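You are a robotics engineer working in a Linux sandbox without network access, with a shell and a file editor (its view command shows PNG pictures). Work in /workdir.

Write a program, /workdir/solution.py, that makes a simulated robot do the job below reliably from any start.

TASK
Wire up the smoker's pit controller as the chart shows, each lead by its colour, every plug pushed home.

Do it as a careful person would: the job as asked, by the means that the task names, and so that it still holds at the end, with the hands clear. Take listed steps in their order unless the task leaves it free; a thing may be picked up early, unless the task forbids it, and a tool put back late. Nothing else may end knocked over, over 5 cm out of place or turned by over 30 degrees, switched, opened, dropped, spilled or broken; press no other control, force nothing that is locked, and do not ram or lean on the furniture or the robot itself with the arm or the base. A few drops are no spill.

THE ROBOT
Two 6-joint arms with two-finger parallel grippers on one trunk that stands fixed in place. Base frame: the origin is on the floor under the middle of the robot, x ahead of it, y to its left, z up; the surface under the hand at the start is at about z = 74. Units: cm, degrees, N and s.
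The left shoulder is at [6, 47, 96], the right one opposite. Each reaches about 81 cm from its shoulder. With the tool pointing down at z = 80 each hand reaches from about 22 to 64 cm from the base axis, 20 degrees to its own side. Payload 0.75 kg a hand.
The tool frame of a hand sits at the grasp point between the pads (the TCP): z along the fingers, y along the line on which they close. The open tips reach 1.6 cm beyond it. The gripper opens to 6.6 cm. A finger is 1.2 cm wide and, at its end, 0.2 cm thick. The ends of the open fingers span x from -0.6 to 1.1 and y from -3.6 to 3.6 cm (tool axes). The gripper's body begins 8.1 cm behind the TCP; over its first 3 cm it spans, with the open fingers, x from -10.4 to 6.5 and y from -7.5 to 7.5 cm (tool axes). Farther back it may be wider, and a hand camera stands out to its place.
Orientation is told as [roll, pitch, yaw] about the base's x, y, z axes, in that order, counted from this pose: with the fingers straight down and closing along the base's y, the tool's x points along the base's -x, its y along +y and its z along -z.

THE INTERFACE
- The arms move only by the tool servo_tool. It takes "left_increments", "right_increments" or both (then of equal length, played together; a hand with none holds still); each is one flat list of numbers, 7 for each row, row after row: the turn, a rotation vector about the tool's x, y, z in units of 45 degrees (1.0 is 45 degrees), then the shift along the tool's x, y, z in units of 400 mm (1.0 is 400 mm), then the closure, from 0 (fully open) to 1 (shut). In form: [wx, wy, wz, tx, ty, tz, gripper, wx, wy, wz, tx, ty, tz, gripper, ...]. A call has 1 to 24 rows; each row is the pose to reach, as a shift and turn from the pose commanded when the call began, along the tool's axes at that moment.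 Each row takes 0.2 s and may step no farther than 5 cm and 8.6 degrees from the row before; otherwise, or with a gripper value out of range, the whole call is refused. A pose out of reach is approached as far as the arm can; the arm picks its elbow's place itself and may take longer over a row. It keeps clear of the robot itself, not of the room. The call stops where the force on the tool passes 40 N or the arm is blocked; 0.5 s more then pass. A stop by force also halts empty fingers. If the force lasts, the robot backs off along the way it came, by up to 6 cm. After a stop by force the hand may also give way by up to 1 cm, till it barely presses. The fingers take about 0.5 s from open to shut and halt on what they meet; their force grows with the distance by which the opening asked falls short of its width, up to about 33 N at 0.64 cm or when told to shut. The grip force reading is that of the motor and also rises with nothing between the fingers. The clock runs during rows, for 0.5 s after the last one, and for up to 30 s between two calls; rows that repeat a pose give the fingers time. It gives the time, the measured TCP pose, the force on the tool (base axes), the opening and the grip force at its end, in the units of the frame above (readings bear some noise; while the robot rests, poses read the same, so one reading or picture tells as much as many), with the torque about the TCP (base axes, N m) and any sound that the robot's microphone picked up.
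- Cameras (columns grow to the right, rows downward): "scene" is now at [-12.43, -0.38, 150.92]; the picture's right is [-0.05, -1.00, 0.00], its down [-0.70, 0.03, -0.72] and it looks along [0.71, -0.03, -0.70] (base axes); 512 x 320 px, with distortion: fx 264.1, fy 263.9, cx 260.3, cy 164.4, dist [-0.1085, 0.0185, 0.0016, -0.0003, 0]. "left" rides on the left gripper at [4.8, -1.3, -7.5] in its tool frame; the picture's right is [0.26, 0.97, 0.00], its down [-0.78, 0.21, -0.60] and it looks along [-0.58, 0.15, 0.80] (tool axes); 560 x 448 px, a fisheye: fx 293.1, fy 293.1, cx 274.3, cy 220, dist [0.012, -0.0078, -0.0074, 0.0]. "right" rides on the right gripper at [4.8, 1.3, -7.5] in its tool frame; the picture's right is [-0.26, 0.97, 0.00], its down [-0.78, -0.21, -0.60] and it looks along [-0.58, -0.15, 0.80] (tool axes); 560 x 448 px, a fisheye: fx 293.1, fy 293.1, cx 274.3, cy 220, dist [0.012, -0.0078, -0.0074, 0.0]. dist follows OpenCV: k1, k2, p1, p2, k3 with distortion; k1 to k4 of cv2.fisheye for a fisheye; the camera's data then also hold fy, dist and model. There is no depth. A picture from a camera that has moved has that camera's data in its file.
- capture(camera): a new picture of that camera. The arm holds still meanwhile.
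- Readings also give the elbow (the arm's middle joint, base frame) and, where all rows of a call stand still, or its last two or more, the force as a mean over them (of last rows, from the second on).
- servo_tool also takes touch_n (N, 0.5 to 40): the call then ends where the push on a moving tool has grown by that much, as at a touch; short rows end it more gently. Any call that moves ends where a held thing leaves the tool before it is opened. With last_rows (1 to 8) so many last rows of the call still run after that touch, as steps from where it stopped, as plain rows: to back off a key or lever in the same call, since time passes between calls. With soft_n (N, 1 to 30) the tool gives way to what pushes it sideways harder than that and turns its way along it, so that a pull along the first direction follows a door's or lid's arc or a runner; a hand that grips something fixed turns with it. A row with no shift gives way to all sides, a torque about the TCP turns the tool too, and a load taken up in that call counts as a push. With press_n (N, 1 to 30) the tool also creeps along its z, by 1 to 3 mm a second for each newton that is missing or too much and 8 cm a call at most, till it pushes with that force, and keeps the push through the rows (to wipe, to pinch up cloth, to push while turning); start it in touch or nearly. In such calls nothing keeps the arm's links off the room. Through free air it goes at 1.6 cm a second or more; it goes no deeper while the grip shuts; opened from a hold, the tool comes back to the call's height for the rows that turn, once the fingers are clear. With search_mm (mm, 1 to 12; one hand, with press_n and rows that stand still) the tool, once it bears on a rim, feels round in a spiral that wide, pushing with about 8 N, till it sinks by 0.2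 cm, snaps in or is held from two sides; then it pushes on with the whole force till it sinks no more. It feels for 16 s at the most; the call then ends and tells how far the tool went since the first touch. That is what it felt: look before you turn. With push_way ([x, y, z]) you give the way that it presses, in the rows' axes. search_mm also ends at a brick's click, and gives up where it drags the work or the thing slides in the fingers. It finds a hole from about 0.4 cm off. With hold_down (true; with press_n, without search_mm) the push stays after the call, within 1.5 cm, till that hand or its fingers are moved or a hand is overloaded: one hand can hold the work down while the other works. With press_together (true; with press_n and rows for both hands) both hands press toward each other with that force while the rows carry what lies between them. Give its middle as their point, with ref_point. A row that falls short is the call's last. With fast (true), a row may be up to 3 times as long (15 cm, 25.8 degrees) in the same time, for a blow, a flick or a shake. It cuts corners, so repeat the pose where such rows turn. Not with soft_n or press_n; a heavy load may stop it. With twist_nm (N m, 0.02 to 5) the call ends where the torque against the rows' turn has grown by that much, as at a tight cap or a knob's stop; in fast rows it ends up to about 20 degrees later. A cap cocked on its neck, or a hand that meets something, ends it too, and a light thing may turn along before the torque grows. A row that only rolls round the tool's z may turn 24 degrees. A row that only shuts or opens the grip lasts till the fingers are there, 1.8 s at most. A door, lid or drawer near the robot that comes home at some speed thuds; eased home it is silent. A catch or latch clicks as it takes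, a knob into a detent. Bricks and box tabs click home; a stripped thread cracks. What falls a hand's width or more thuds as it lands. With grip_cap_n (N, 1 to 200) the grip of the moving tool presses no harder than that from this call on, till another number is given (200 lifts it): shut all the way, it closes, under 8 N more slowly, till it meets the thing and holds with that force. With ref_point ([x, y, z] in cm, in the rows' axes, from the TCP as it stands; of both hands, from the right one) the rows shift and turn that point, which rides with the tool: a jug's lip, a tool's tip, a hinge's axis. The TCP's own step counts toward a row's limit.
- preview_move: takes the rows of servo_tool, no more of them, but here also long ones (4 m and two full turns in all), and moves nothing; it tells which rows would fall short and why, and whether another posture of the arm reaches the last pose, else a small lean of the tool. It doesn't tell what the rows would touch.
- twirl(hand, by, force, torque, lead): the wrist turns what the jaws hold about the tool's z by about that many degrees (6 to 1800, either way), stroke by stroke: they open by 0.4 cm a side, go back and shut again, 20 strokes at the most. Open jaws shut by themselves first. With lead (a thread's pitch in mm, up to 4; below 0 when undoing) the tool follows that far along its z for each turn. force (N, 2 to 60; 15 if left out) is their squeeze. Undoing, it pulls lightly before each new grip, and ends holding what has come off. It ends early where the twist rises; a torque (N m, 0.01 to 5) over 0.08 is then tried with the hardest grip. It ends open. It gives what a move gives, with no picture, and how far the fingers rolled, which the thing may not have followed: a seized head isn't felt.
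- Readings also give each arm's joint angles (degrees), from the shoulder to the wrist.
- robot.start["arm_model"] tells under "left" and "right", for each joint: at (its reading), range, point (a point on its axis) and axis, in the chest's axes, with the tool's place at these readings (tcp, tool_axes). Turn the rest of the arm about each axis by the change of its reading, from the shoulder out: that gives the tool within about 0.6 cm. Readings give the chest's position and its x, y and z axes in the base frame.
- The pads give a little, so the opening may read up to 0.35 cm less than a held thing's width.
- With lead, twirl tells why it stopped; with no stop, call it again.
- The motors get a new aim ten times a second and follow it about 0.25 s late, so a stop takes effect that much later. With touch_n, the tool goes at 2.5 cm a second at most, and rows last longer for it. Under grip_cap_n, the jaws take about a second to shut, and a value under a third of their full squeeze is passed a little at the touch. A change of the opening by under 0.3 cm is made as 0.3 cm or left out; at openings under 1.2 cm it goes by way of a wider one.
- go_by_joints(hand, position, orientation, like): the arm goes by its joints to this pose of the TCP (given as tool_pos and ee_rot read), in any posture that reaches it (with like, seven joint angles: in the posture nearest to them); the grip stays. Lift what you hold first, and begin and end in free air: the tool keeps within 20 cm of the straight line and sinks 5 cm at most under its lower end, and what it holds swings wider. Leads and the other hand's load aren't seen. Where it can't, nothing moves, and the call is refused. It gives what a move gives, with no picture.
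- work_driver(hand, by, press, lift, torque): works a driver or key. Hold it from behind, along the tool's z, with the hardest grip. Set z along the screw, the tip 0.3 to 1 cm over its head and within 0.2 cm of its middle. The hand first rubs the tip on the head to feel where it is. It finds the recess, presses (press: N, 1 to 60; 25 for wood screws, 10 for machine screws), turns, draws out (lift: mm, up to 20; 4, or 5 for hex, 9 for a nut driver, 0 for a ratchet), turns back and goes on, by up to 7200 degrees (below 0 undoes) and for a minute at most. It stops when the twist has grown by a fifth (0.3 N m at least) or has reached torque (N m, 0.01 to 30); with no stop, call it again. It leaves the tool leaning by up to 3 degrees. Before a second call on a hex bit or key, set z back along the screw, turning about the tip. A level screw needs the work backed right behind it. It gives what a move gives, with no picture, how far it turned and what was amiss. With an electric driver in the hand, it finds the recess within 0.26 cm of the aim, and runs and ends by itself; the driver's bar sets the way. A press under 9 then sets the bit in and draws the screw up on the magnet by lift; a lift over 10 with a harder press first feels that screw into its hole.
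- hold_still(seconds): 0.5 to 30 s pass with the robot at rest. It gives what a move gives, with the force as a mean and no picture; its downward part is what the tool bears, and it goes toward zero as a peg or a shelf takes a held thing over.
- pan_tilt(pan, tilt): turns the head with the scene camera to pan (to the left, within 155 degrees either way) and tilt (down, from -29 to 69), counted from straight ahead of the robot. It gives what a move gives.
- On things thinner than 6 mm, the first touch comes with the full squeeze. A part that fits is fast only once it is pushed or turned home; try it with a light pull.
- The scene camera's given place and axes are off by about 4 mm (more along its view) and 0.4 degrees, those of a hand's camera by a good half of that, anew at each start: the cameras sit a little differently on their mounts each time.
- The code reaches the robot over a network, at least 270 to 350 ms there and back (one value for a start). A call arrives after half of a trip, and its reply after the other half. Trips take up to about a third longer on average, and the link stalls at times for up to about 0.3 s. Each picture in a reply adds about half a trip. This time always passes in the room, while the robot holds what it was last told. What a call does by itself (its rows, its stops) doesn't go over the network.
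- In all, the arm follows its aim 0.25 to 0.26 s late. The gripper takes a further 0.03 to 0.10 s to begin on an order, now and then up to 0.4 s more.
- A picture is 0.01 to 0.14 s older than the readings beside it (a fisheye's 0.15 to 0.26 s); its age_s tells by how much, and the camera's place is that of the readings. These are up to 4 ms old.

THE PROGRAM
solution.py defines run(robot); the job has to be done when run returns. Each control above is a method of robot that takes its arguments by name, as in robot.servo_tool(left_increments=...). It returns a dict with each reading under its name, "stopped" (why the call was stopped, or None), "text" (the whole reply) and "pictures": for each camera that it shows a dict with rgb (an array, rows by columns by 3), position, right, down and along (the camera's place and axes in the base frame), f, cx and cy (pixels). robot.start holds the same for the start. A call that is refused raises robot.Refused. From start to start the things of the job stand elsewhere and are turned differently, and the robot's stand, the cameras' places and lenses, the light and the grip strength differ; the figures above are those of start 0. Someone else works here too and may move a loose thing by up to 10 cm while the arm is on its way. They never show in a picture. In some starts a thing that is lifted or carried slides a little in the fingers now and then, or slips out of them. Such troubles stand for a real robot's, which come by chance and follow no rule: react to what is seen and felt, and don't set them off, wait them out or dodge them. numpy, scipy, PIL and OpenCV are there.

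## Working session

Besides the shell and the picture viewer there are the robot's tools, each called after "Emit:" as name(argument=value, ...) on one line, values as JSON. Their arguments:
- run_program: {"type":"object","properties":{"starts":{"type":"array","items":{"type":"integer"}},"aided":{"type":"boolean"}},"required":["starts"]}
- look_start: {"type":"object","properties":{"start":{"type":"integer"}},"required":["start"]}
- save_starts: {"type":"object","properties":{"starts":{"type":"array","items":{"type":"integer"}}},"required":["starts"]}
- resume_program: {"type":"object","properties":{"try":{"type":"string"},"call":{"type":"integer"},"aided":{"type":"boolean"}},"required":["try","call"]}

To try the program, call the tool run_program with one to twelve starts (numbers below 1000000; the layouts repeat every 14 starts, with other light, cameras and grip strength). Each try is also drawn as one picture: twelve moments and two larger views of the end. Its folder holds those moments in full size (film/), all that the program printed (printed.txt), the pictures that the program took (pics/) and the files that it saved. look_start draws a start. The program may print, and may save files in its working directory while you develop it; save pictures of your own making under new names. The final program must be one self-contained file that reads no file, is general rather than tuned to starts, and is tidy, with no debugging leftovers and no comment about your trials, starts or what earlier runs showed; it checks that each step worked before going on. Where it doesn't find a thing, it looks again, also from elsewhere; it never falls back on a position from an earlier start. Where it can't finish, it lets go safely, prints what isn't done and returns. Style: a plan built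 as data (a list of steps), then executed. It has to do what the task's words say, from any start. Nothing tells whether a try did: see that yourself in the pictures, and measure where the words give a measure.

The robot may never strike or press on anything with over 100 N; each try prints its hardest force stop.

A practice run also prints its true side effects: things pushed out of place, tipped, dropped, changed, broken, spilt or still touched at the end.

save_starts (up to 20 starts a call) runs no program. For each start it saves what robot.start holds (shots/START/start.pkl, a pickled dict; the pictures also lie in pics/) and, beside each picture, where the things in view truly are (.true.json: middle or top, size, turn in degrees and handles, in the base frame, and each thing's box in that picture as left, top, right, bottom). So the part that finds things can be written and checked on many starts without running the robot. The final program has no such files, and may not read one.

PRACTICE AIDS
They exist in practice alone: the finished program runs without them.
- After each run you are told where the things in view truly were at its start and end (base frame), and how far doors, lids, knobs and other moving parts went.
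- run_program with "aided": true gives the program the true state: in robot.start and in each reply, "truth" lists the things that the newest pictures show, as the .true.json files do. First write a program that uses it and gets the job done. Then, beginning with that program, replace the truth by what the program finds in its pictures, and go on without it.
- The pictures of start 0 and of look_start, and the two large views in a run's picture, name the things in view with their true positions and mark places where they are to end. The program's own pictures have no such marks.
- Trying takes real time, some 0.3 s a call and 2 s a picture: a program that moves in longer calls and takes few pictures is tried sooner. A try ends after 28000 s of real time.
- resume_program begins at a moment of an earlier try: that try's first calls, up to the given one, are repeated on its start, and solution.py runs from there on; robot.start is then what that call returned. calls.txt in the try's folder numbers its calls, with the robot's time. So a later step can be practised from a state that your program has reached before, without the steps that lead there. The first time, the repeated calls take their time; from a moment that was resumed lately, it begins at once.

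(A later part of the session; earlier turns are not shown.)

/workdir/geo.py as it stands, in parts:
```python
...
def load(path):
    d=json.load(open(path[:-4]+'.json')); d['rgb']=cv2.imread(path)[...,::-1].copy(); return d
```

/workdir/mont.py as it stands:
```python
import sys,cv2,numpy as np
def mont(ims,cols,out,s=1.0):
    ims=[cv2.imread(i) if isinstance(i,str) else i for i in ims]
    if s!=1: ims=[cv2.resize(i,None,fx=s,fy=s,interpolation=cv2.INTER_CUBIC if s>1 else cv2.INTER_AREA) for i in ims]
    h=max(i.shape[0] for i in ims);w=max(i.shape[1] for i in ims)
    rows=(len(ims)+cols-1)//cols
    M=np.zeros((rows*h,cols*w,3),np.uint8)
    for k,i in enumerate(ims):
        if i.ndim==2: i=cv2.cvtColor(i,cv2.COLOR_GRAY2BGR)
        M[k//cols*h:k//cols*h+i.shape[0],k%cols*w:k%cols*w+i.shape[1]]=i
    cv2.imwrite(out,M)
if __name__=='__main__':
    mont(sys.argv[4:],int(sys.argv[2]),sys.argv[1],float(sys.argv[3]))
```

```bash
cd /workdir; cat src/60_job.py
```

```text
# ---------------------------------------------------------------- the job

STATIONS = (36, 20, 7, -7, -20, -36)
MAP_XS, MAP_YS = np.arange(-31, -0.6, 0.25), np.arange(-62, 62, 0.25)
AIMS = [(0, 0), (0, 0.2), (0, -0.2), (0.2, 0), (-0.2, 0)]
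PUSHES = (6, 12, 17, 22, 26, 30)
UNLOADED = np.array([0.0, 0.0, 2.0])
LEAD_REACH = 37


class Job:
    def __init__(self, robot):
        self.robot = robot
        self.hands = {name: Hand(robot, name) for name in ("left", "right")}
        self.parked = set()
        self.board = None
        self.seated = set()
        self.last_seen = {colour: [] for colour in CHART}
        self.leads = {colour: np.zeros((len(MAP_XS), len(MAP_YS)), bool) for colour in CHART}

    # getting about

    def travel(self, hand, *goals):
        """Takes a hand to the poses given by way of free air, with the other arm out of the way."""
        for other in self.hands.values():
            if other is not hand:
                self.park(other)
        self.parked.discard(hand)
        hand.move(self.aloft(hand.tool), self.aloft(goals[0]), *goals)

    @staticmethod
    def aloft(tool):
        lowest = carry(tool, GRIPPER)
        over_cases = lowest[lowest[:, 0] + min(0, -8 - tool[0, 3]) > -1.5, 2]
        return pose([min(0, -8 - tool[0, 3]), 0, max(0, 5 - tool[2, 3], *(11 - over_cases))]) @ tool

    def park(self, hand):
        if hand not in self.parked:
            hand.move(self.aloft(hand.tool), hand.from_base([30, 46 * hand.side, 96]), speed=4)
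            self.parked.add(hand)

    # finding things

    def find_the_board(self):
        for hand in self.hands.values():
            hand.move(hand.from_base([30, 46 * hand.side, 96]), speed=4)
            self.parked.add(hand)
        for pan, tilt in ((0, 50), (0, 42), (10, 56), (-10, 46)):
            self.robot.pan_tilt(pan=pan, tilt=tilt)
            self.board = find_board(View(self.robot.capture(camera="scene")["pictures"]["scene"]))
            if self.board is not None:
                return
        raise Trouble("the board was not found")

    def calibrate(self, name):
        """Learns how the camera sits on the hand, and how far the arm's readings are off."""
        hand = self.hands[name]
        hand.begin(self.board)
        for x, y, pitch in ((32, 36, 25), (34, 22, 25), (36, 44, 20)):
            self.travel(hand, hand.from_base([x, y * hand.side, 90], pitch=pitch))
            if hand.find_mount():
                break
        for x, y, z in ((33, 12, 98), (35, 20, 94), (36, 6, 93), (32, 26, 97)):
            hand.begin(self.board)
            self.travel(hand, hand.from_base([x, y * hand.side, z]))
            view = hand.look(search=True)
            if view.located and all(self.look_at_board(hand, *spot) for spot in ((10, 10, 30), (16, -15, 20), (26, 0, 25))):
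                for station in (36, 14):
                    view = self.survey(station * hand.side)
                    for colour in CHART:
                        self.last_seen[colour] += [plug for score, plug in find_plugs(view, colour) if score > CLEAR_SCORE]
                return
        raise Trouble(f"the {name} hand does not make out the board")

    def look_at_board(self, hand, y, yaw, pitch):
        hand.move(pose([-13, y * hand.side, 6], tool_axes(pitch=-pitch, yaw=yaw * hand.side)))
        return hand.look().located or hand.look(search=True).located

    def survey(self, y, x=32):
        """Looks down on the table from one station and notes where the leads lie."""
        hand = self.hands["left" if y > 0 else "right"]
        hand.closure = 0
        self.travel(hand, hand.from_base([x, y, 98]))
        view = hand.look()
        for colour, cells in self.leads.items():
            lead, shown = top_view(view, view.colours[colour], MAP_XS, MAP_YS, TABLE + 0.25)
            shown &= np.abs(MAP_YS - view.camera[1, 3]) < 30
            cells[shown] = lead[shown] > 0.4
        return view

    def locate(self, colour, socket, mistaken):
        """The loose plug that suits this socket: the left plug for the left socket, so that the lead is not twisted."""
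        free = [name for name in CHART[colour] if name not in self.seated]
        likely = np.mean([plug[1, 3] for plug in self.last_seen[colour]] or [SOCKET_Y[socket]]) + self.board[1]
        found = []
        for y in sorted(STATIONS, key=lambda y: abs(y - likely)):
            found = distinct(found + [(score, plug) for score, plug in find_plugs(self.survey(y), colour)
                                      if score > CLEAR_SCORE or all(distance(plug, other) > 2 for other in mistaken)])
            if sum(score > CLEAR_SCORE for score, _ in found) >= len(free):
                break
        if not found:
            raise Trouble(f"no loose {colour} plug is to be seen")
        plugs = sorted((plug for _, plug in found[:len(free)]), key=lambda plug: plug[1, 3])
        plug = plugs.pop(-1 if SOCKET_Y[socket] == max(SOCKET_Y[name] for name in free) else 0)
        self.last_seen[colour] = plugs or [plug]
        return plug

    # handling a plug

    def hover(self, hand, colour, plug, grip):
        """Brings the fingers over a plug. Gives the plug as seen from there, or None if there is none."""
        hand.closure = 1 - (BODY_WIDTH[colour] + 1.3) / FULL_OPENING
        self.travel(hand, raised(plug @ grip, 4.5))
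        view = hand.look()
        seen = min((other for _, other in find_plugs(view, colour)), key=lambda other: distance(other, plug), default=None)
        if seen is None or distance(seen, plug) > 6:
            return None
        return self.measure_lying(view, colour, seen, (10, 6, 4, 2))

    @staticmethod
    def measure_lying(view, colour, plug, reaches):
        plug, fit = fit_plug(view, colour, plug, [0.4, 0.4, 0.05, 1, 1, 6], reaches)
        if fit.share < 0.35:
            raise Trouble(f"the {colour} plug is not where it was")
        return lying(*plug[:2, 3], heading(plug))

    def pick(self, hand, colour, plug, grip):
        """Grips the plug that the hand hovers over and lifts it. Gives its pose in the tool's frame."""
        hand.move(raised(plug @ grip, 2.2), speed=1)
        plug = self.measure_lying(hand.look(), colour, plug, (7, 4, 2))
        hand.move(raised(plug @ grip, 0.5), speed=0.8)
        hand.move(plug @ grip, speed=0.3)
        hand.settle_at(plug @ grip)
        held = inverse(hand.tool) @ plug
        hand.set_fingers(0)
        self.check_grip(hand, colour)
        held = inverse(grip) @ motion(difference(inverse(grip), held) * [1, 0, 1, 0, 1, 0])
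        hand.move(raised(hand.tool, 4), speed=1.5)
        return held

    @staticmethod
    def check_grip(hand, colour):
        if not -0.3 < hand.opening - BODY_WIDTH[colour] < 0.08:
            raise Trouble(f"the fingers do not hold the {colour} plug")

    def held_pose(self, hand, colour, held):
        """Looks whether the plug has slid in the fingers, and gives its pose in the tool's frame."""
        view = hand.look()
        self.check_grip(hand, colour)
        near_finger = finger_mask(view, hand.mount, hand.opening, (-hand.side,), 1)
        fits = [fit_plug(view, colour, hand.tool @ held, spread, reaches, near_finger)
                for spread, reaches in (([0.12, 0.05, 0.06, 0.5, 0.6, 0.7], (6, 4, 2)),
                                        ([0.5, 0.05, 0.3, 0.5, 8, 0.7], (20, 14, 9, 6, 4, 2)))]
        firm, loose = (len(fit.matched) for _, fit in fits)
        return inverse(hand.tool) @ fits[loose > 1.25 * firm + 3][0]

    def lay_down(self, hand, held, spot):
        """Lays the plug on the table, coming along its heading so that the cord trails behind it."""
        self.travel(hand, spot @ pose([-5, 0, 3]) @ inverse(held))
        hand.move(raised(spot, 1) @ inverse(held), speed=1.5)
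        hand.move(raised(spot, 0.05) @ inverse(held), speed=0.5)
        self.let_go(hand)

    @staticmethod
    def let_go(hand):
        hand.set_fingers(max(hand.opening + 1.3, 2.6))
        hand.move(hand.tool @ pose([0, 0, -5]), speed=1.5)

    def free_spot(self, hand, colour, plug, grip, ways):
        """A place to lay the plug, clear of the other leads, from where it can be taken into its socket."""
        others = np.any([cells for name, cells in self.leads.items() if name != colour], 0)
        room = cv2.distanceTransform((~others).astype(np.uint8), cv2.DIST_L2, 3) * 0.25
        ends = [SOCKET_Y[name] for name in CHART[colour] if name in self.seated]
        best = (-np.inf, None)
        for x in np.arange(-23, -7, 1.5):
            for y in np.arange(-40, 40.1, 1.5):
                for yaw in (-30, 0, 30):
                    spot = lying(x, y, yaw)
                    cells = (carry(spot, np.outer([-2, -1, 0, 1, 2, 3], [1, 0, 0]))[:, :2] - [MAP_XS[0], MAP_YS[0]]) / 0.25
                    worth = min(room[tuple(cells.astype(int).T)].min(), 3) - 0.03 * distance(spot, plug)
                    if worth + 2.8 < best[0] or distance(spot, plug) < 4 or any(np.hypot(x, y - end) > LEAD_REACH for end in ends):
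                        continue
                    if min(ease_of_picking(hand, spot @ grip), hand.ease(spot @ pose([-5, 0, 3]) @ grip)) > 0:
                        way = best_way(ways, spot)
                        if way and worth + 2 * way[0] > best[0]:
                            best = (worth + 2 * way[0], spot)
        return best[1]

    def any_grip(self, plug):
        """The hand and grip with which a plug is best taken up in order to lay it down elsewhere."""
        options = [(ease_of_picking(hand, plug @ grip_pose(pitch, turn)), hand, pitch, turn)
                   for hand in self.hands.values() for pitch in range(2, 43, 4) for turn in (0, 180)]
        options = [(min(ease, 0.7) - 0.01 * abs(pitch - 26) - turn / 180, hand, grip_pose(pitch, turn))
                   for ease, hand, pitch, turn in options if ease > 0]
        return [option[1:] for option in sorted(options, key=lambda option: -option[0])]

    # plugging in

    def tip_depth(self, hand, colour, held):
        return carry(hand.tool @ held, [BODY_LENGTH / 2 + PIN_LENGTH[colour], 0, 0])[0]

    def push_home(self, hand, colour, held, free_force):
        """Pushes straight, harder and harder, until the plug snaps in. Then takes the load off."""
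        snapped = "snap" in hand.heard
        for push in PUSHES:
            if snapped or hand.stopped or (push > 12 and self.tip_depth(hand, colour, held) < 0.2):
                break
            hand.bear(free_force - [push, 0, 0])
            snapped = "snap" in hand.heard
        for _ in range(3):
            if np.linalg.norm(hand.force - UNLOADED) > 5:
                hand.bear(UNLOADED)
        hand.slack = np.zeros(6)
        return snapped

    def insert(self, hand, colour, socket, held, roll):
        def tool(gap, aim=(0, 0)):
            return before_socket(colour, socket, gap, roll, aim) @ inverse(held)

        self.travel(hand, raised(tool(4), 1), tool(3))
        for aim in AIMS:
            held = self.held_pose(hand, colour, held)
            hand.move(tool(2, aim), speed=0.5)
            held = self.held_pose(hand, colour, held)
            forces = []
            for gap in (1.4, 1.0, 0.7, 0.4, 0.15, -0.1, -0.35):
                hand.step_to(tool(gap, aim))
                forces.append(hand.force)
            if self.push_home(hand, colour, held, np.mean(forces[1:5], 0)):
                self.let_go(hand)
                return
            hand.move(pose([-1.2, 0, 0]) @ hand.tool, tool(3), speed=0.5)
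        raise Trouble(f"the {colour} plug does not go into {socket}")

    def is_home(self, hand, colour, socket):
        """Whether a picture shows a plug of this colour right up against the socket."""
        view = hand.look()
        home = before_socket(colour, socket, -PIN_LENGTH[colour])
        plug, fit = fit_plug(view, colour, home, [0.3, 0.03, 0.03, 10, 1, 1], (9, 6, 4, 2))
        return fit.share > 0.4 and plug[0, 3] > home[0, 3] - 0.3

    def plug_in(self, colour, socket):
        ways = ways_into(self.hands.values(), colour, socket)
        plug, mistaken = None, []
        for _ in range(10):
            hand = held = None
            try:
                if plug is None:
                    plug = self.locate(colour, socket, mistaken)
                way = best_way(ways, plug)
                if way:
                    hand, grip, spot = way[1], grip_pose(way[2]), None
                else:
                    for hand, grip in self.any_grip(plug):
                        spot = self.free_spot(hand, colour, plug, grip, ways)
                        if spot is not None:
                            break
                    else:
                        raise Trouble(f"the {colour} plug is out of reach")
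                expected, plug = plug, self.hover(hand, colour, plug, grip)
                if plug is None:
                    mistaken.append(expected)
                    continue
                if distance(plug, expected) > 1.5 or abs(wrapped(heading(plug) - heading(expected))) > 20:
                    continue
                held = self.pick(hand, colour, plug, grip)
                if spot is not None:
                    self.lay_down(hand, held, spot)
                    plug = spot
                    continue
                self.insert(hand, colour, socket, held, way[3])
                self.is_home(hand, colour, socket)
                self.seated.add(socket)
                return
            except Trouble as trouble:
                print(f"{trouble}; trying again")
                plug = None
                if hand:
                    self.recover(hand, colour, held)
        raise Trouble(f"the {colour} lead could not be plugged into {socket}")

    def recover(self, hand, colour, held):
        """Lays down what the hand may still hold, and lifts the hand clear."""
        if held is not None and hand.opening > 0.8:
            plug = hand.tool @ held
            self.lay_down(hand, held, lying(min(plug[0, 3], -12), plug[1, 3], 0))
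        else:
            self.let_go(hand)

    def rest(self):
        for hand in self.hands.values():
            self.park(hand)


PLAN = [
    (Job.find_the_board,),
    (Job.calibrate, "left"),
    (Job.calibrate, "right"),
    *[(Job.plug_in, colour, socket) for colour in ("blue", "red", "yellow", "green", "black") for socket in CHART[colour]],
    (Job.rest,),
]


def run(robot):
    job = Job(robot)
    for step, *details in PLAN:
        try:
            step(job, *details)
        except Trouble as trouble:
            print("Not done:", trouble)
```

```bash
cd /workdir; cat dev_hooks.py dev_job.py dev.py pv.py
```

```text
# ---- development hooks
import pickle, time as _time
np.set_printoptions(suppress=True, precision=2, linewidth=200)
DEV=dict(log=[],calls=[],truth={},n=0)
_f=open('dbg.txt','w')
def dbg(*a):
    print(*a,file=_f,flush=True)
class Spy:
    def __init__(s,r): s._r=r; s.calls=0; s.t=0
    def __getattr__(s,k):
        v=getattr(s._r,k)
        if k in('start','Refused'): return v
        def f(**kw):
            o=v(**kw); s.calls+=1; DEV['n']=s.calls
            if 'time' in o: s.t=o['time']; DEV['calls'].append((s.calls,k,kw,{a:b for a,b in o.items() if a not in('pictures','truth','arm_model')}))
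            if 'truth' in o: DEV['truth']=o['truth']
            if k=='capture': DEV['pic']=o['pictures'][kw['camera']]
            extra=[l for l in o['text'].split('\n') if not l.startswith(('time:','left_','right_','chest','head pan','taken','left joints','right joints','stops so far'))]
            if extra: dbg('   #%d'%s.calls,extra)
            return o
        return f
def tool_str(T):
    from scipy.spatial.transform import Rotation as Rot
    return '%s %s'%(T[:3,3].round(2),Rot.from_matrix(T[:3,:3]@np.diag([-1.,1,-1])).as_euler('xyz',degrees=True).round(1))
def plug_str(T):
    from scipy.spatial.transform import Rotation as Rot
    return '%s %s'%(T[:3,3].round(2),Rot.from_matrix(T[:3,:3]).as_euler('xyz',degrees=True).round(1))
def true_plugs(colour):
    T=DEV['truth']; T=T['things'] if isinstance(T,dict) else T
    return [t for t in T if t['name']==colour+' plug']
def snap(hand,tag,**kw):
    DEV['log'].append(dict(n=DEV['n'],tag=tag,pic=DEV['pic'],truth=DEV['truth'],hand=hand.name,mount=hand.mount,tool=hand.tool,opening=hand.opening,state=hand.state,doubt=hand.doubt,joints=hand.joints,**kw))
_look=Hand.look
def look(self,*a,**k):
    t0=self.tool; v=_look(self,*a,**k); f=v.board_fit
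    dbg('  #%d look %s n=%d/%d plates=%d surprise=%.1f %s jump %s'%(DEV['n'],self.name,len(f.matched),f.expected,np.sum(f.matched[:,9]<2),f.surprise,'' if v.located else 'LOST',difference(t0,self.tool)))
    snap(self,'look'); return v
Hand.look=look
def dump(): pickle.dump(DEV['log'],open('log.pkl','wb')); pickle.dump(DEV['calls'],open('calls.pkl','wb'))

def true_near(hand,colour,P,r=4):
    """true plug pose (board frame of the hand) nearest P"""
    if not DEV['truth']: return None
    B=hand.board_of(hand.state);p=carry(B,P[:3,3]);T=true_plugs(colour)
    if not T: return None
    t=min(T,key=lambda t:np.linalg.norm(t['centre']-p))
    return (t['centre'],wrapped(t['yaw']+90),t['tilt'],'mine',p.round(1).tolist())
def show(a):
    if isinstance(a,Hand): return a.name
    if isinstance(a,np.ndarray) and a.shape==(4,4): return plug_str(a)
    if isinstance(a,(list,tuple)): return '['+' '.join(show(x) for x in a[:4])+']'
    if isinstance(a,View): return 'view'
    return str(a)
def trace(cls,name,args=True):
    f=getattr(cls,name); static=isinstance(cls.__dict__[name],staticmethod)
    def g(*a,**k):
        t0=_time.process_time()
        if args: dbg('#%d t=%.0f %s(%s)'%(DEV['n'],DEV['spy'].t,name,', '.join(show(x) for x in (a if static else a[1:]))))
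        try: r=f(*a,**k)
        except Trouble as e: dbg('   !! %s: %s'%(name,e)); raise
        if r is not None: dbg('   -> %s %s cpu %.1f'%(name,show(r),_time.process_time()-t0))
        return r
    setattr(cls,name,staticmethod(g) if static else g)
for n in 'find_the_board calibrate survey locate hover pick lay_down insert plug_in recover is_home push_home'.split(): trace(Job,n)
for n in 'free_spot held_pose'.split(): trace(Job,n,False)
_fp=fit_plug
def fit_plug(view,colour,expected,spread,reaches,hidden=None):
    P,f=_fp(view,colour,expected,spread,reaches,hidden)
    dbg('     fit',colour,f.values,'%d/%d'%(len(f.matched),f.expected),plug_str(P),true_near(DEV['hand'],colour,P))
    DEV['log'][-1].setdefault('fits',[]).append((colour,P,expected))
    return P,f
_send=Hand.send
def send(self,postures):
    DEV['hand']=self;q0=self.joints;c0=self.command();f0=self.force
    _send(self,postures)
    DEV.setdefault('sends',[]).append((DEV['n'],self.name,q0,c0,postures[-1],self.joints,f0,self.force))
Hand.send=send
_bear=Hand.bear
def bear(self,force):
    _bear(self,force);j,c,held,s=DEV['ins']
    dbg('     #%d bear'%DEV['n'],np.array(force),'->',self.force,'tip',carry(self.tool@held,[1.4+PIN_LENGTH[c],0,0])-[0,SOCKET_Y[s],0],self.heard)
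Hand.bear=bear
_step=Hand.step_to
def step_to(self,goal):
    _step(self,goal);dbg('     #%d step err'%DEV['n'],carry(self.tool,FINGER_HEEL)-carry(goal,FINGER_HEEL),self.force,self.heard)
Hand.step_to=step_to
_ph=Job.push_home
def push_home(self,hand,colour,held,*a):
    DEV['ins']=(self,colour,held,DEV['socket']);return _ph(self,hand,colour,held,*a)
Job.push_home=push_home
_ins=Job.insert
def insert(self,hand,colour,socket,*a):
    DEV['socket']=socket;return _ins(self,hand,colour,socket,*a)
Job.insert=insert
_cg=Job.check_grip
def check_grip(hand,colour):
    dbg('     opening',hand.opening,'joints',hand.joints);return _cg(hand,colour)
Job.check_grip=staticmethod(check_grip)
PLAN=[(getattr(Job,s[0].__name__),*s[1:]) for s in PLAN]
_run=run
def run(robot):
    robot=DEV['spy']=Spy(robot)
    try: _run(robot)
    finally:
        dump();pickle.dump(DEV.get('sends'),open('sends.pkl','wb'));dbg('END t=%.0f calls=%d cpu=%.0f'%(robot.t,robot.calls,_time.process_time()))
import pickle,sys,glob,numpy as np
exec(''.join(open(f).read() for f in sorted(glob.glob('/workdir/src/[1-5]*.py'))))
np.set_printoptions(suppress=True,precision=2,linewidth=200)
from mont import mont
def L(run): return pickle.load(open(f'/workdir/runs/{run}/log.pkl','rb'))
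def vw(e):
    v=View(e['pic']); v.hidden=finger_mask(v,e['mount'],e['opening'],(1,-1),2); v.camera=e['tool']@e['mount']; return v
def things(e):
    T=e['truth']; return T['things'] if isinstance(T,dict) else T
def bgr(a): return np.clip(a,0,255).astype(np.uint8)[...,::-1].copy()
"""pv.py RUN cols scale n1 n2 ... | a-b : montage of logged looks (turned upright) -> v/m.png"""
from dev import *
l=L(sys.argv[1]);ims=[]
for a in sys.argv[4:]:
    if '-' in a: lo,hi=map(int,a.split('-'));es=[e for e in l if lo<=e['n']<=hi]
    else: es=[min(l,key=lambda e:abs(e['n']-int(a)))]
    for e in es:
        im=bgr(e['pic']['rgb'])[::-1,::-1].copy()
        cv2.putText(im,str(e['n']),(5,25),0,.9,(255,0,255),2);ims.append(im[int(__import__('os').environ.get('TOP',0)):])
mont(ims,int(sys.argv[2]),'v/m.png',float(sys.argv[3]))
```

```bash
cd /workdir; for d in runs/009* runs/010* runs/011*; do echo $d $(stat -c '%y' $d/calls.txt | cut -c12-19) $(ls -tr $d/pics | head -1) $(stat -c '%y' $d/pics/$(ls -tr $d/pics | head -1) | cut -c12-19) $(tail -1 $d/calls.txt | cut -c1-60); done; cat an8.py; ls; ps aux | head -20
```

```text
runs/009_start14 00:00:00 036_right.png 00:00:00 30 56.4 s servo_tool
runs/009_start15 00:00:00 036_right.png 00:00:00 30 55.1 s servo_tool
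runs/009_start16 00:00:00 036_right.png 00:00:00 30 55.8 s servo_tool
runs/009_start17 00:00:00 036_right.png 00:00:00 30 57.1 s servo_tool
runs/009_start18 00:00:00 036_right.png 00:00:00 30 55.8 s servo_tool
runs/009_start19 00:00:00 036_right.png 00:00:00 30 54.0 s servo_tool
runs/009_start20 00:00:00 036_right.png 00:00:00 30 56.0 s servo_tool
runs/009_start21 00:00:00 036_right.png 00:00:00 30 54.3 s servo_tool
runs/009_start22 00:00:00 036_right.png 00:00:00 30 55.2 s servo_tool
runs/009_start23 00:00:00 036_right.png 00:00:00 30 56.4 s servo_tool
runs/009_start24 00:00:00 036_right.png 00:00:00 30 54.5 s servo_tool
runs/009_start25 00:00:00 036_right.png 00:00:00 30 55.1 s servo_tool
runs/010_start0 00:00:00 070_scene.png 00:00:00 60 106.4 s capture
runs/011_start2 00:00:00 463_left.png 00:00:00 414 763.7 s capture
runs/011_start7 00:00:00 485_left.png 00:00:00 433 880.2 s capture
from dev import *
def hist(run,name):
    st=pickle.load(open('shots/%d/start.pkl'%(int(run.split('start')[1])%14),'rb'));ch=Chain(st,name)
    C=pickle.load(open(f'runs/{run}/calls.pkl','rb'))
    rd=lambda o:pose(o[name+'_tool_pos'],tool_axes(*o[name+'_ee_rot']))
    cmd=rd(st);D=[]
    for n,k,kw,o in C:
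        if k!='servo_tool' or name+'_increments' not in kw: continue
        r=np.array(kw[name+'_increments']).reshape(-1,7)
        cmd=cmd@motion(np.r_[r[-1,3:6]*40,r[-1,:3]*45])
        q=ch.solve(rd(o),np.array(o[name+'_joint angles'])[JOINTS])
        if o['stopped']: cmd=rd(o)
        qc=ch.solve(cmd,q)
        D.append(dict(n=n,q=q,qc=qc,F=np.array(o.get(name+'_mean force',o[name+'_force'])),T=np.array(o[name+'_torque']),stop=o['stopped'],rows=len(r),J=ch.jacobian(q)[1],dp=(cmd-rd(o))[:3,3],dr=rotation_vector(cmd[:3,:3]@rd(o)[:3,:3].T)))
    return D
if __name__=='__main__':
    for d in hist('011_start2','right'):
        if d['n']<=66 or 123<=d['n']<=133: print(d['n'],d['rows'],'qc',d['qc'],'e',d['qc']-d['q'],'F',d['F'].round(0),'dp',d['dp'],'dr',d['dr'].round(1))
__pycache__
an1.py
an10.py
an2.py
an3.py
an4.py
an5.py
an6.py
an7.py
an8.py
an9.py
ba0.py
ba1.pkl
ba1.py
ba2.pkl
ba2.py
build.sh
dev.py
dev_hooks.py
dev_job.py
exp1.py
exp2.py
exp3.py
exp4.py
exp_lib.py
fing0.py
fing1.pkl
fing1.py
geo.py
kin.py
lib0.py
mont.py
ortho.py
pics
plot.py
plugfit0.py
pv.py
runs
shots
show.py
solution.py
src
start0
t1.py
t2.py
t3.py
t4.py
t5.py
trk.py
v
USER       PID %CPU %MEM    VSZ   RSS TTY      STAT START   TIME COMMAND
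root         1  0.3  0.3  65616 13180 ?        S<Ll 08:27   0:28 /process_api --firecracker-init --addr 0.0.0.0:2024 --max-ws-buffer-size 32768 --block-local-connections --log-vsock-port 5002 --control-vsock-port 5001 --listen-vsock-port 2024 --tcp-readiness-only --auth-required
root         2  0.0  0.0      0     0 ?        S    08:27   0:00 [kthreadd]
root         3  0.0  0.0      0     0 ?        S    08:27   0:00 [pool_workqueue_release]
root         4  0.0  0.0      0     0 ?        I<   08:27   0:00 [kworker/R-rcu_gp]
root         5  0.0  0.0      0     0 ?        I<   08:27   0:00 [kworker/R-sync_wq]
root         6  0.0  0.0      0     0 ?        I<   08:27   0:00 [kworker/R-kvfree_rcu_reclaim]
root         7  0.0  0.0      0     0 ?        I<   08:27   0:00 [kworker/R-slub_flushwq]
root         8  0.0  0.0      0     0 ?        I<   08:27   0:00 [kworker/R-netns]
root        10  0.0  0.0      0     0 ?        I<   08:27   0:00 [kworker/0:0H-kblockd]
root        13  0.0  0.0      0     0 ?        I<   08:27   0:00 [kworker/R-mm_percpu_wq]
root        14  0.0  0.0      0     0 ?        S    08:27   0:00 [ksoftirqd/0]
root        15  0.0  0.0      0     0 ?        I    08:27   0:00 [rcu_preempt]
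root        16  0.0  0.0      0     0 ?        S    08:27   0:00 [rcu_exp_par_gp_kthread_worker/0]
root        17  0.0  0.0      0     0 ?        S    08:27   0:00 [rcu_exp_gp_kthread_worker]
root        18  0.0  0.0      0     0 ?        S    08:27   0:00 [migration/0]
root        19  0.0  0.0      0     0 ?        I<   08:27   0:00 [kworker/R-vmap_drain]
root        20  0.0  0.0      0     0 ?        I<   08:27   0:00 [kworker/R-vmap_drain_helpers]
root        21  0.0  0.0      0     0 ?        S    08:27   0:00 [cpuhp/0]
root        22  0.0  0.0      0     0 ?        S    08:27   0:00 [cpuhp/1]
```

```bash
cd /workdir; grep -n -E "bear|step err|insert\(|snap|pop|stopped" runs/011_start2/dbg.txt | cut -c1-170 | head -150
```

```text
37:     #42 step err [-0.2  -0.01 -0.1 ] [ -9.3 -12.    5.2] 
38:     #43 step err [ 0.03 -0.03 -0.04] [-6.3 -9.1  2. ] 
41:#45 t=90 insert(right, blue, damper MOTOR, [0.32 0.   1.24] [180.  -17.9 180. ], 0)
52:     #50 step err [ 0.07  0.05 -0.03] [-10.8  -2.5   2. ] 
53:     #51 step err [-0.09  0.01 -0.04] [-10.9  -3.6   2.6] 
54:     #52 step err [0.   0.05 0.  ] [-11.6  -2.3   2.5] 
55:     #53 step err [-0.02 -0.02  0.04] [-11.   -2.    2.2] 
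56:     #54 step err [-0.01  0.05 -0.08] [-10.1  -3.7   2.7] 
57:     #55 step err [-0.08 -0.01  0.02] [-12.6  -4.1   1.4] 
58:     #56 step err [-0.11 -0.1  -0.25] [-11.7  -2.6   3.5] 
60:     #57 bear [-16.9  -2.9   2.5] -> [-10.1  -0.9  -2.4] tip [ 0.32 -0.1  -0.27] 
61:     #58 bear [-22.9  -2.9   2.5] -> [-15.1  -2.   -3.9] tip [ 0.63 -0.09 -0.2 ] 
62:     #59 bear [-27.9  -2.9   2.5] -> [-25.6  -2.7   2. ] tip [ 0.66 -0.08 -0.21] 
63:     #60 bear [-32.9  -2.9   2.5] -> [-31.6  -2.6  -1.5] tip [ 0.73 -0.08 -0.19] 
64:     #61 bear [-36.9  -2.9   2.5] -> [-32.3  -0.9   4. ] tip [ 0.76 -0.08 -0.2 ] 
65:     #62 bear [-40.9  -2.9   2.5] -> [-32.5  -2.6  -2.6] tip [ 0.89 -0.05 -0.13] 
66:   #63 ['heard: snap']
67:     #63 bear [0. 0. 2.] -> [-10.8  -3.8  17. ] tip [ 1.29 -0.11 -0.03] snap
68:     #64 bear [0. 0. 2.] -> [-4.9  0.   0.2] tip [ 1.27 -0.08 -0.04] 
69:     #65 bear [0. 0. 2.] -> [1.  2.  5.1] tip [ 1.27 -0.09 -0.02] 
71:   #66 ['heard: pop']
82:     #70 step err [-0.03 -0.    0.26] [-9.  -2.7  0.6] 
83:     #71 step err [0.13 0.04 0.29] [-10.4  -3.2   2.2] 
84:     #72 step err [-0.02 -0.11 -0.07] [-9.2 -3.   3.1] 
85:     #73 step err [-0.03  0.01  0.03] [-10.1  -2.1   3.5] 
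86:     #74 step err [-0.   -0.04 -0.  ] [-9.3 -3.4  2.8] 
87:     #75 step err [-0.01  0.13  0.  ] [-11.3  -2.5   2.5] 
88:     #76 step err [-0.19 -0.03 -0.14] [-11.7  -3.8   1.6] 
90:     #77 bear [-15.75  -2.93   2.9 ] -> [-11.6   0.2   1.8] tip [ 0.19 -0.03 -0.02] 
91:     #78 bear [-21.75  -2.93   2.9 ] -> [-14.8   0.2  -1.4] tip [ 0.21 -0.04 -0.03] 
92:     #79 bear [-26.75  -2.93   2.9 ] -> [-22.5  -3.6  -1.5] tip [ 0.24 -0.03 -0.05] 
93:     #80 bear [-31.75  -2.93   2.9 ] -> [-20.1  -4.2  -4.1] tip [ 0.71 -0.06 -0.  ] 
94:     #81 bear [-35.75  -2.93   2.9 ] -> [-25.3  -1.   -1. ] tip [ 0.95 -0.06 -0.03] 
95:     #82 bear [-39.75  -2.93   2.9 ] -> [-33.7  -1.3  -3.1] tip [ 1.05 -0.08 -0.04] 
96:   #83 ['heard: snap']
97:     #83 bear [0. 0. 2.] -> [-13.2  -1.9  19.2] tip [ 1.38 -0.13 -0.26] snap
98:     #84 bear [0. 0. 2.] -> [ 2.2  1.3 -1.6] tip [ 1.36 -0.11 -0.28] 
100:   #85 ['heard: pop']
111:     #89 step err [-0.11  0.02 -0.06] [-9.6 -2.   4.6] 
112:     #90 step err [ 0.05  0.02 -0.01] [-12.1  -3.8   2. ] 
113:     #91 step err [-0.08  0.01 -0.02] [-10.7  -2.9   2.6] 
114:     #92 step err [ 0.03 -0.06 -0.01] [-10.6  -2.9   2.1] 
115:     #93 step err [ 0.06 -0.05  0.01] [-11.5  -3.2   2.6] 
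116:     #94 step err [0.04 0.08 0.04] [-11.9  -2.9   4.1] 
117:     #95 step err [-0.07 -0.08 -0.07] [-11.6  -2.9   4.5] 
119:     #96 bear [-17.23  -3.2    2.32] -> [-9.8 -2.4 -4.5] tip [ 0.35 -0.07 -0.23] 
120:     #97 bear [-23.23  -3.2    2.32] -> [-18.2  -2.6  -1.9] tip [ 0.53 -0.05 -0.23] 
121:     #98 bear [-28.23  -3.2    2.32] -> [-14.4  -1.3   1. ] tip [ 0.98 -0.03 -0.13] 
122:     #99 bear [-33.23  -3.2    2.32] -> [-21.8  -1.   -9.9] tip [ 1.27 -0.04 -0.  ] 
123:   #100 ['heard: snap']
124:     #100 bear [-37.23  -3.2    2.32] -> [-33.   -4.   -0.6] tip [ 1.53 -0.03  0.03] snap
125:     #101 bear [0. 0. 2.] -> [-16.6  -2.1  20.1] tip [ 1.5  -0.07 -0.16] 
126:     #102 bear [0. 0. 2.] -> [0.3 1.6 3.5] tip [ 1.47 -0.06 -0.17] 
145:     #117 step err [-0.01 -0.05  0.02] [-8.5 -8.9  5.2] 
148:#119 t=227 insert(right, blue, controller DAMPER, [0.21 0.   1.43] [180.  -29.9 180. ], 0)
159:     #124 step err [-0.08  0.11  0.1 ] [-9.4 -9.9  2.4] 
160:     #125 step err [0.   0.03 0.04] [-8.8 -9.6  2. ] 
161:     #126 step err [0.11 0.04 0.05] [-6.5 -6.1  3.7] 
162:     #127 step err [ 0.06 -0.14 -0.06] [-8.1 -9.2  3.9] 
163:     #128 step err [-0.08  0.04 -0.03] [-8.9 -9.3  3.3] 
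164:     #129 step err [-0.08  0.14 -0.01] [-11.1 -12.    3.1] 
165:     #130 step err [-0.33  0.15 -0.05] [-13.2  -8.9   4.3] 
167:     #131 bear [-14.07  -8.55   3.22] -> [-9.1 -2.7  3.3] tip [ 0.01  0.16 -0.05] 
168:     #132 bear [-20.07  -8.55   3.22] -> [-18.6  -8.9  -0.5] tip [ 0.01  0.19 -0.07] 
169:     #133 bear [0. 0. 2.] -> [-0.7 -0.4  3.9] tip [ 0.02 -0.13 -0.75] 
181:     #138 step err [0.1  0.09 0.47] [-8.1 -9.9  1.3] 
182:     #139 step err [-0.13 -0.14  0.23] [-7.8 -9.   3.1] 
183:     #140 step err [0.05 0.09 0.02] [ -8.9 -10.8   2.1] 
184:     #141 step err [0.06 0.19 0.04] [-5.2 -5.4  3.6] 
185:     #142 step err [-0.06 -0.15 -0.04] [-10.1  -9.7   2.2] 
186:     #143 step err [ 0.03 -0.08 -0.11] [ -9.6 -11.1   3.4] 
187:     #144 step err [-0.17  0.03 -0.13] [-12.7 -14.2   3.2] 
189:     #145 bear [-14.    -8.73   2.75] -> [-11.6  -6.6   3.5] tip [ 0.32 -0.09 -0.06] 
190:     #146 bear [-20.    -8.73   2.75] -> [-9.7  1.9 -2.2] tip [ 0.43 -0.03 -0.05] 
191:     #147 bear [-25.    -8.73   2.75] -> [-16.9  -6.2  -4.6] tip [ 0.76 -0.03 -0.03] 
192:     #148 bear [-30.    -8.73   2.75] -> [-26.8 -10.    1.8] tip [ 1.21 -0.02 -0.02] 
193:   #149 ['heard: snap']
194:     #149 bear [-34.    -8.73   2.75] -> [-25.9  -1.9   2.4] tip [ 1.35 -0.04 -0.06] snap
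195:     #150 bear [0. 0. 2.] -> [-9.9 -4.3 11.7] tip [ 1.36 -0.09 -0.04] 
196:     #151 bear [0. 0. 2.] -> [0.2 2.5 0.3] tip [ 1.33 -0.08 -0.04] 
218:     #166 step err [-0.01 -0.02  0.12] [-8.6  7.2  8.6] 
219:     #167 step err [ 0.01 -0.04  0.12] [-8.2  5.9 10.1] 
220:     #168 step err [ 0.01 -0.09  0.12] [-6.5 -0.6 15.2] 
223:#170 t=320 insert(left, red, battery OUT, [0.32 0.   1.49] [180.  -30.1 180. ], 0)
234:     #175 step err [-0.02 -0.12 -0.03] [-8.4  6.2  3.2] 
235:     #176 step err [-0.04 -0.03 -0.03] [-8.5  5.3  3.8] 
236:     #177 step err [-0.06  0.05  0.  ] [-8.   5.8  3.1] 
237:     #178 step err [ 0.1  -0.09 -0.02] [-5.   2.5  3.5] 
238:     #179 step err [-0.02  0.06 -0.02] [-7.7  5.5  3.2] 
239:     #180 step err [0.08 0.12 0.03] [-10.2   5.4   3.4] 
240:     #181 step err [-0.13 -0.04 -0.16] [-10.    6.6   3.2] 
242:     #182 bear [-13.3    4.78   3.4 ] -> [-10.5   2.8   2.4] tip [ 0.28  0.   -0.17] 
243:     #183 bear [-19.3    4.78   3.4 ] -> [-9.3  1.5 -1.5] tip [ 0.38 -0.01 -0.14] 
244:     #184 bear [-24.3    4.78   3.4 ] -> [-18.2   3.9   0.3] tip [ 0.55  0.   -0.16] 
245:     #185 bear [-29.3    4.78   3.4 ] -> [-15.2  -2.   -5.1] tip [ 0.86 -0.01 -0.14] 
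246:   #186 ['heard: snap']
247:     #186 bear [-33.3    4.78   3.4 ] -> [-27.9   4.8   0.8] tip [ 1.12 -0.02 -0.16] snap
248:     #187 bear [0. 0. 2.] -> [-14.5   3.2  16.7] tip [ 1.13 -0.05 -0.26] 
249:     #188 bear [0. 0. 2.] -> [ 4.1 -5.  -2.8] tip [ 1.08 -0.04 -0.21] 
250:     #189 bear [0. 0. 2.] -> [-2.2  2.2  3.2] tip [ 1.09 -0.07 -0.23] 
269:     #201 step err [ 0.11 -0.01 -0.01] [-6.9  8.   6.1] 
270:     #202 step err [ 0.1  -0.   -0.01] [ 6.  -8.3 -3.7] 
271:     #203 step err [ 0.09  0.02 -0.  ] [ 6.9 -8.9 -3.4] 
274:#205 t=382 insert(left, red, controller POWER, [0.31 0.   1.35] [180.  -30.2 180. ], 0)
285:     #210 step err [ 0.11 -0.24 -0.01] [-4.6  6.9  2.9] 
286:     #211 step err [-0.15 -0.11 -0.01] [-5.   8.7 -0.4] 
287:     #212 step err [-0.01  0.08 -0.1 ] [-7.8 10.   3.6] 
288:     #213 step err [-0.03  0.08 -0.08] [-9.9 14.4  2.7] 
289:     #214 step err [-0.04  0.08 -0.04] [-9.8 13.4  2.6] 
290:     #215 step err [0.03 0.06 0.02] [-5.6  7.3  2. ] 
291:     #216 step err [-0.18 -0.18 -0.06] [-6.5  6.2  3.3] 
293:     #217 bear [-14.12  11.62   2.12] -> [-12.    6.    0.6] tip [ 0.16 -0.38 -0.08] 
294:     #218 bear [-20.12  11.62   2.12] -> [-13.8   6.7  -1.9] tip [ 0.16 -0.55 -0.01] 
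295:     #219 bear [0. 0. 2.] -> [-4.   4.6  3.6] tip [ 0.13 -0.48 -0.71] 
296:     #220 bear [0. 0. 2.] -> [-5.3  8.6  3.3] tip [ 0.06 -0.16 -0.97] 
297:     #221 bear [0. 0. 2.] -> [ 0.2 -2.6  3. ] tip [ 0.13  0.22 -1.33] 
309:     #226 step err [ 0.04 -0.04  0.29] [-7.3  9.6  2.7] 
310:     #227 step err [0.01 0.   0.08] [-7.4 11.2  2.3] 
311:     #228 step err [-0.02  0.02  0.01] [-8.6 13.7  2.5] 
312:     #229 step err [-0.04  0.07 -0.1 ] [-9.  13.5  2.5] 
313:     #230 step err [-0.08 -0.01 -0.07] [-10.3  13.8   2.7] 
314:     #231 step err [-0.06 -0.   -0.04] [-10.4  12.1   3.3] 
315:     #232 step err [-0.29 -0.16 -0.01] [-12.8  15.3   3.9] 
317:     #233 bear [-14.82  13.05   2.5 ] -> [-10.2   3.4   2.6] tip [ 0.06 -0.17  0.16] 
318:     #234 bear [-20.82  13.05   2.5 ] -> [-21.2  15.   -2.2] tip [ 0.08 -0.27  0.26] 
319:     #235 bear [0. 0. 2.] -> [ 1.8 -4.   3.3] tip [-0.05  0.58 -1.28] 
331:     #240 step err [-0.02 -0.25  0.42] [-9.1 12.2  3.5] 
332:     #241 step err [-0.04  0.1   0.  ] [-9.3 11.9  3. ] 
333:     #242 step err [-0.   -0.03 -0.01] [-9.1 12.2  3.9] 
334:     #243 step err [-0.02  0.08 -0.02] [-10.1  12.1   2.2] 
335:     #244 step err [ 0.08 -0.19 -0.01] [-9.4 13.3  2.9] 
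336:     #245 step err [-0.11  0.02 -0.  ] [ 0.   0.4 -4. ] 
337:     #246 step err [-0.13 -0.11 -0.  ] [-14.9  16.6   4.6] 
339:     #247 bear [-15.47  12.38   3.  ] -> [-6.6  1.6  2.8] tip [ 0.3  -0.06 -0.19] 
340:     #248 bear [-21.48  12.38   3.  ] -> [-18.6  12.7  -4.8] tip [ 0.41 -0.08 -0.16] 
341:     #249 bear [-26.48  12.38   3.  ] -> [-31.   19.4   8.9] tip [ 0.59 -0.08 -0.19] 
342:   #250 ['heard: snap']
343:     #250 bear [-31.48  12.38   3.  ] -> [-20.3   1.5  -3.1] tip [ 0.94 -0.03 -0.15] snap
344:     #251 bear [0. 0. 2.] -> [-6.   2.7 10.1] tip [ 0.94 -0.05 -0.16] 
345:     #252 bear [0. 0. 2.] -> [-0.5  0.1  1.3] tip [ 0.92 -0.05 -0.14] 
367:     #266 step err [ 0.06 -0.13  0.15] [-13.7   1.1  19.4] 
368:     #267 step err [ 0.04 -0.11  0.13] [-14.9   2.6  20.8] 
369:     #268 step err [ 0.04 -0.11  0.13] [-16.6   2.5  24.4] 
370:   #269 ['stopped in row 1 (left hand): the force on the tool passed its limit at 40 N (the readings are from after the stop); the commanded pose is now the measured 
386:     #280 step err [ 0.05 -0.04  0.2 ] [-13.9   3.   23.9] 
387:     #281 step err [ 0.06 -0.04  0.2 ] [-17.8   7.3  26.5] 
388:     #282 step err [ 0.09 -0.02  0.21] [-19.8   5.4  30.5] 
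389:   #283 ['stopped in row 1 (left hand): the force on the tool passed its limit at 40 N (the readings are from after the stop); the commanded pose is now the measured 
392:#284 t=523 insert(left, yellow, hub PIT, [0.4  0.   1.54] [180.  -30.2 180. ], 0)
403:     #289 step err [-0.    0.1   0.04] [-5.8  4.8  3.7] 
```

```bash
cd /workdir; ls runs; ls runs/008*; grep -n -i -E "press|search|snap|sank|felt" runs/008*/dbg.txt runs/008*/printed.txt | cut -c1-600 | head -20; cat exp3.py | head -80
```

```text
002_start1
003_start0
004_start0
005_start1
005_start2
005_start6
005_start7
005_start8
006_start3
007_start0
008_start0
009_start14
009_start15
009_start16
009_start17
009_start18
009_start19
009_start20
009_start21
009_start22
009_start23
009_start24
009_start25
010_start0
011_start2
011_start7
calls.pkl
calls.txt
dbg.txt
film
film.png
log.pkl
pics
printed.txt
solution.py
runs/008_start0/dbg.txt:37:   #37 ['the left tool went since the first touch: [0.73, -0.05, 0.03]', 'heard: snap', 'stopped in row 4 (left hand): the force on the tool passed its limit at 40 N (the readings are from after the stop); the commanded pose is now the measured one']
runs/008_start0/dbg.txt:38:pressed {'press_n': 20, 'search_mm': 4} [ 0.81 -0.03 -0.18] [-0.8 -2.1  5.9] 1.18 t 67.9
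runs/008_start0/dbg.txt:80:   #75 ['heard: snap']
runs/008_start0/dbg.txt:119:pressed {'press_n': 6} [ 0.83 -0.02 -0.09] [-16.4   8.5   6.8] 1.18 t 173.0
runs/008_start0/dbg.txt:120:pressed {'press_n': 12} [ 1.01 -0.03 -0.15] [-23.9   9.7  10.8] 1.18 t 176.4
runs/008_start0/dbg.txt:121:pressed {'press_n': 18} [ 1.06 -0.02 -0.28] [-26.9   9.2  13.3] 1.18 t 179.6
runs/008_start0/dbg.txt:123:pressed {'press_n': 24} [ 1.06 -0.   -0.31] [-3.1  1.2  4.7] 1.18 t 180.9
def run(robot):
    robot=Spy(robot)
    try:
        H={n:Hand(robot,n) for n in ('left','right')}
        base=lambda h,p,**k:inverse(h.board_of(h.state))@pose(p,tool_axes(**k))
        for h in H.values(): h.move(base(h,[30,46*h.side,96]),speed=4)
        robot.pan_tilt(pan=0,tilt=50)
        b=find_board(View(robot.capture(camera='scene')['pictures']['scene'])); dbg('board',b)
        DEV['log'].append(dict(tag='scene',pic=DEV['pic'],truth=DEV['truth'],board=b))
        for h in H.values():
            h.state[:4]=b
            h.move(base(h,[32,36*h.side,90],pitch=25))
            dbg('mount',h.find_mount(),h.mount[:3,3]-h.given_mount[:3,3]);snap(h,'mount')
            for k,(y,yaw,p) in enumerate(((26,0,25),(16,-15,20),(10,10,30))):
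                h.move(pose([-13,y*h.side,6],tool_axes(pitch=-p,yaw=yaw*h.side)),settle=2); h.look(search=k==0); dbg(h.state)
            for y in (12.5,37.5):
                h.move(base(h,[33,y*h.side,98]),speed=4,settle=2); h.look(); DEV['log'][-1]['tag']='survey'
            h.move(base(h,[30,46*h.side,96]),speed=4)
    finally: dump()
```

```bash
cd /workdir; python3 - <<'E'
import pickle
C=pickle.load(open('runs/011_start2/calls.pkl','rb'))
for n,k,kw,o in C:
    if n in(62,269): print(o['text']); print(o.keys())
E
grep -h "^   #" runs/011_*/dbg.txt | cut -d' ' -f5- | cut -c1-400 | sort | uniq -c | sort -rn | head -20
```

```text
time: 119.0
left_tool_pos: [29.93, 45.85, 96.34]
left_ee_rot: [-0.4, -1.2, -1.4]
left_force: [0.8, 0.3, 0.0]
left_mean force: [1.43, -0.3, -0.48]
left_torque: [0.01, 0.0, 0.01]
left_opening: 6.6
left_grip_force: 0.0
left_joint angles: [2.5, -20.2, 0.0, 129.5, 0.4, 69.6, 0.9]
left_elbow: [1.21, 47.22, 126.19]
right_tool_pos: [47.38, -37.07, 79.49]
right_ee_rot: [-2.8, -18.1, 7.6]
right_force: [-32.5, -2.6, -2.6]
right_mean force: [-32.6, -2.74, -2.45]
right_torque: [-0.35, 0.85, 0.01]
right_opening: 1.48
right_grip_force: 32.9
right_joint angles: [16.0, 22.9, 0.0, 116.8, -13.5, 23.4, 20.3]
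right_elbow: [22.51, -42.31, 121.28]
right joints allow a turn about the tool's z of: [150.0, -190.0]
chest position: [-0.04, -0.0, 96.01]
chest axes: [[1.0, 0.0, 0.0005], [0.0, 1.0, 0.0001], [-0.0005, -0.0001, 1.0]]
head pan, tilt: [-0.1, 50.0]
dict_keys(['stopped', 'text', 'time', 'left_tool_pos', 'left_ee_rot', 'left_force', 'left_mean force', 'left_torque', 'left_opening', 'left_grip_force', 'left_joint angles', 'left_elbow', 'right_tool_pos', 'right_ee_rot', 'right_force', 'right_mean force', 'right_torque', 'right_opening', 'right_grip_force', 'right_joint angles', 'right_elbow', "right joints allow a turn about the tool's z of", 'chest position', 'chest axes', 'head pan, tilt'])
time: 492.3
left_tool_pos: [37.36, 33.31, 75.83]
left_ee_rot: [0.6, -30.3, 29.6]
left_force: [0.0, 1.9, 1.1]
left_mean force: [-15.7, 2.02, 23.56]
left_torque: [-0.25, -0.03, -0.13]
left_opening: 1.98
left_grip_force: 0.9
left_joint angles: [39.7, 24.7, 0.0, 132.6, -69.5, 30.5, 133.2]
left_elbow: [19.81, 35.48, 120.82]
right_tool_pos: [28.98, -46.31, 96.26]
right_ee_rot: [-0.3, 0.6, 5.8]
right_force: [1.1, 0.2, 0.1]
right_mean force: [0.47, -0.02, 0.09]
right_torque: [0.02, -0.01, -0.02]
right_opening: 2.78
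right_grip_force: 0.1
right_joint angles: [2.0, -20.8, 0.0, 130.2, -0.4, 71.2, -3.7]
right_elbow: [0.9, -47.21, 126.2]
left joints allow a turn about the tool's z of: [310.0, -40.0]
chest position: [-0.0, 0.01, 96.01]
chest axes: [[1.0, 0.0, 0.0001], [0.0, 1.0, 0.0], [-0.0001, 0.0, 1.0]]
head pan, tilt: [-0.1, 50.0]
stops so far: 1, the hardest at 40 N
stopped in row 1 (left hand): the force on the tool passed its limit at 40 N (the readings are from after the stop); the commanded pose is now the measured one
dict_keys(['stopped', 'text', 'time', 'left_tool_pos', 'left_ee_rot', 'left_force', 'left_mean force', 'left_torque', 'left_opening', 'left_grip_force', 'left_joint angles', 'left_elbow', 'right_tool_pos', 'right_ee_rot', 'right_force', 'right_mean force', 'right_torque', 'right_opening', 'right_grip_force', 'right_joint angles', 'right_elbow', "left joints allow a turn about the tool's z of", 'chest position', 'chest axes', 'head pan, tilt', 'stops so far', 'stopped in row 1 (left hand)'])
     13 ['heard: snap']
      5 ['stopped in row 4 (left hand): the force on the tool passed its limit at 40 N (the readings are from after the stop); the commanded pose is now the measured one']
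      4 ['heard: pop']
      3 ['stopped in row 5 (right hand): the force on the tool passed its limit at 40 N (the readings are from after the stop); the commanded pose is now the measured one']
      2 ['stopped in row 1 (left hand): the force on the tool passed its limit at 40 N (the readings are from after the stop); the commanded pose is now the measured one']
      1 ['stopped in row 4 (right hand): the force on the tool passed its limit at 40 N (the readings are from after the stop); the commanded pose is now the measured one']
      1 ['heard: thud']
```

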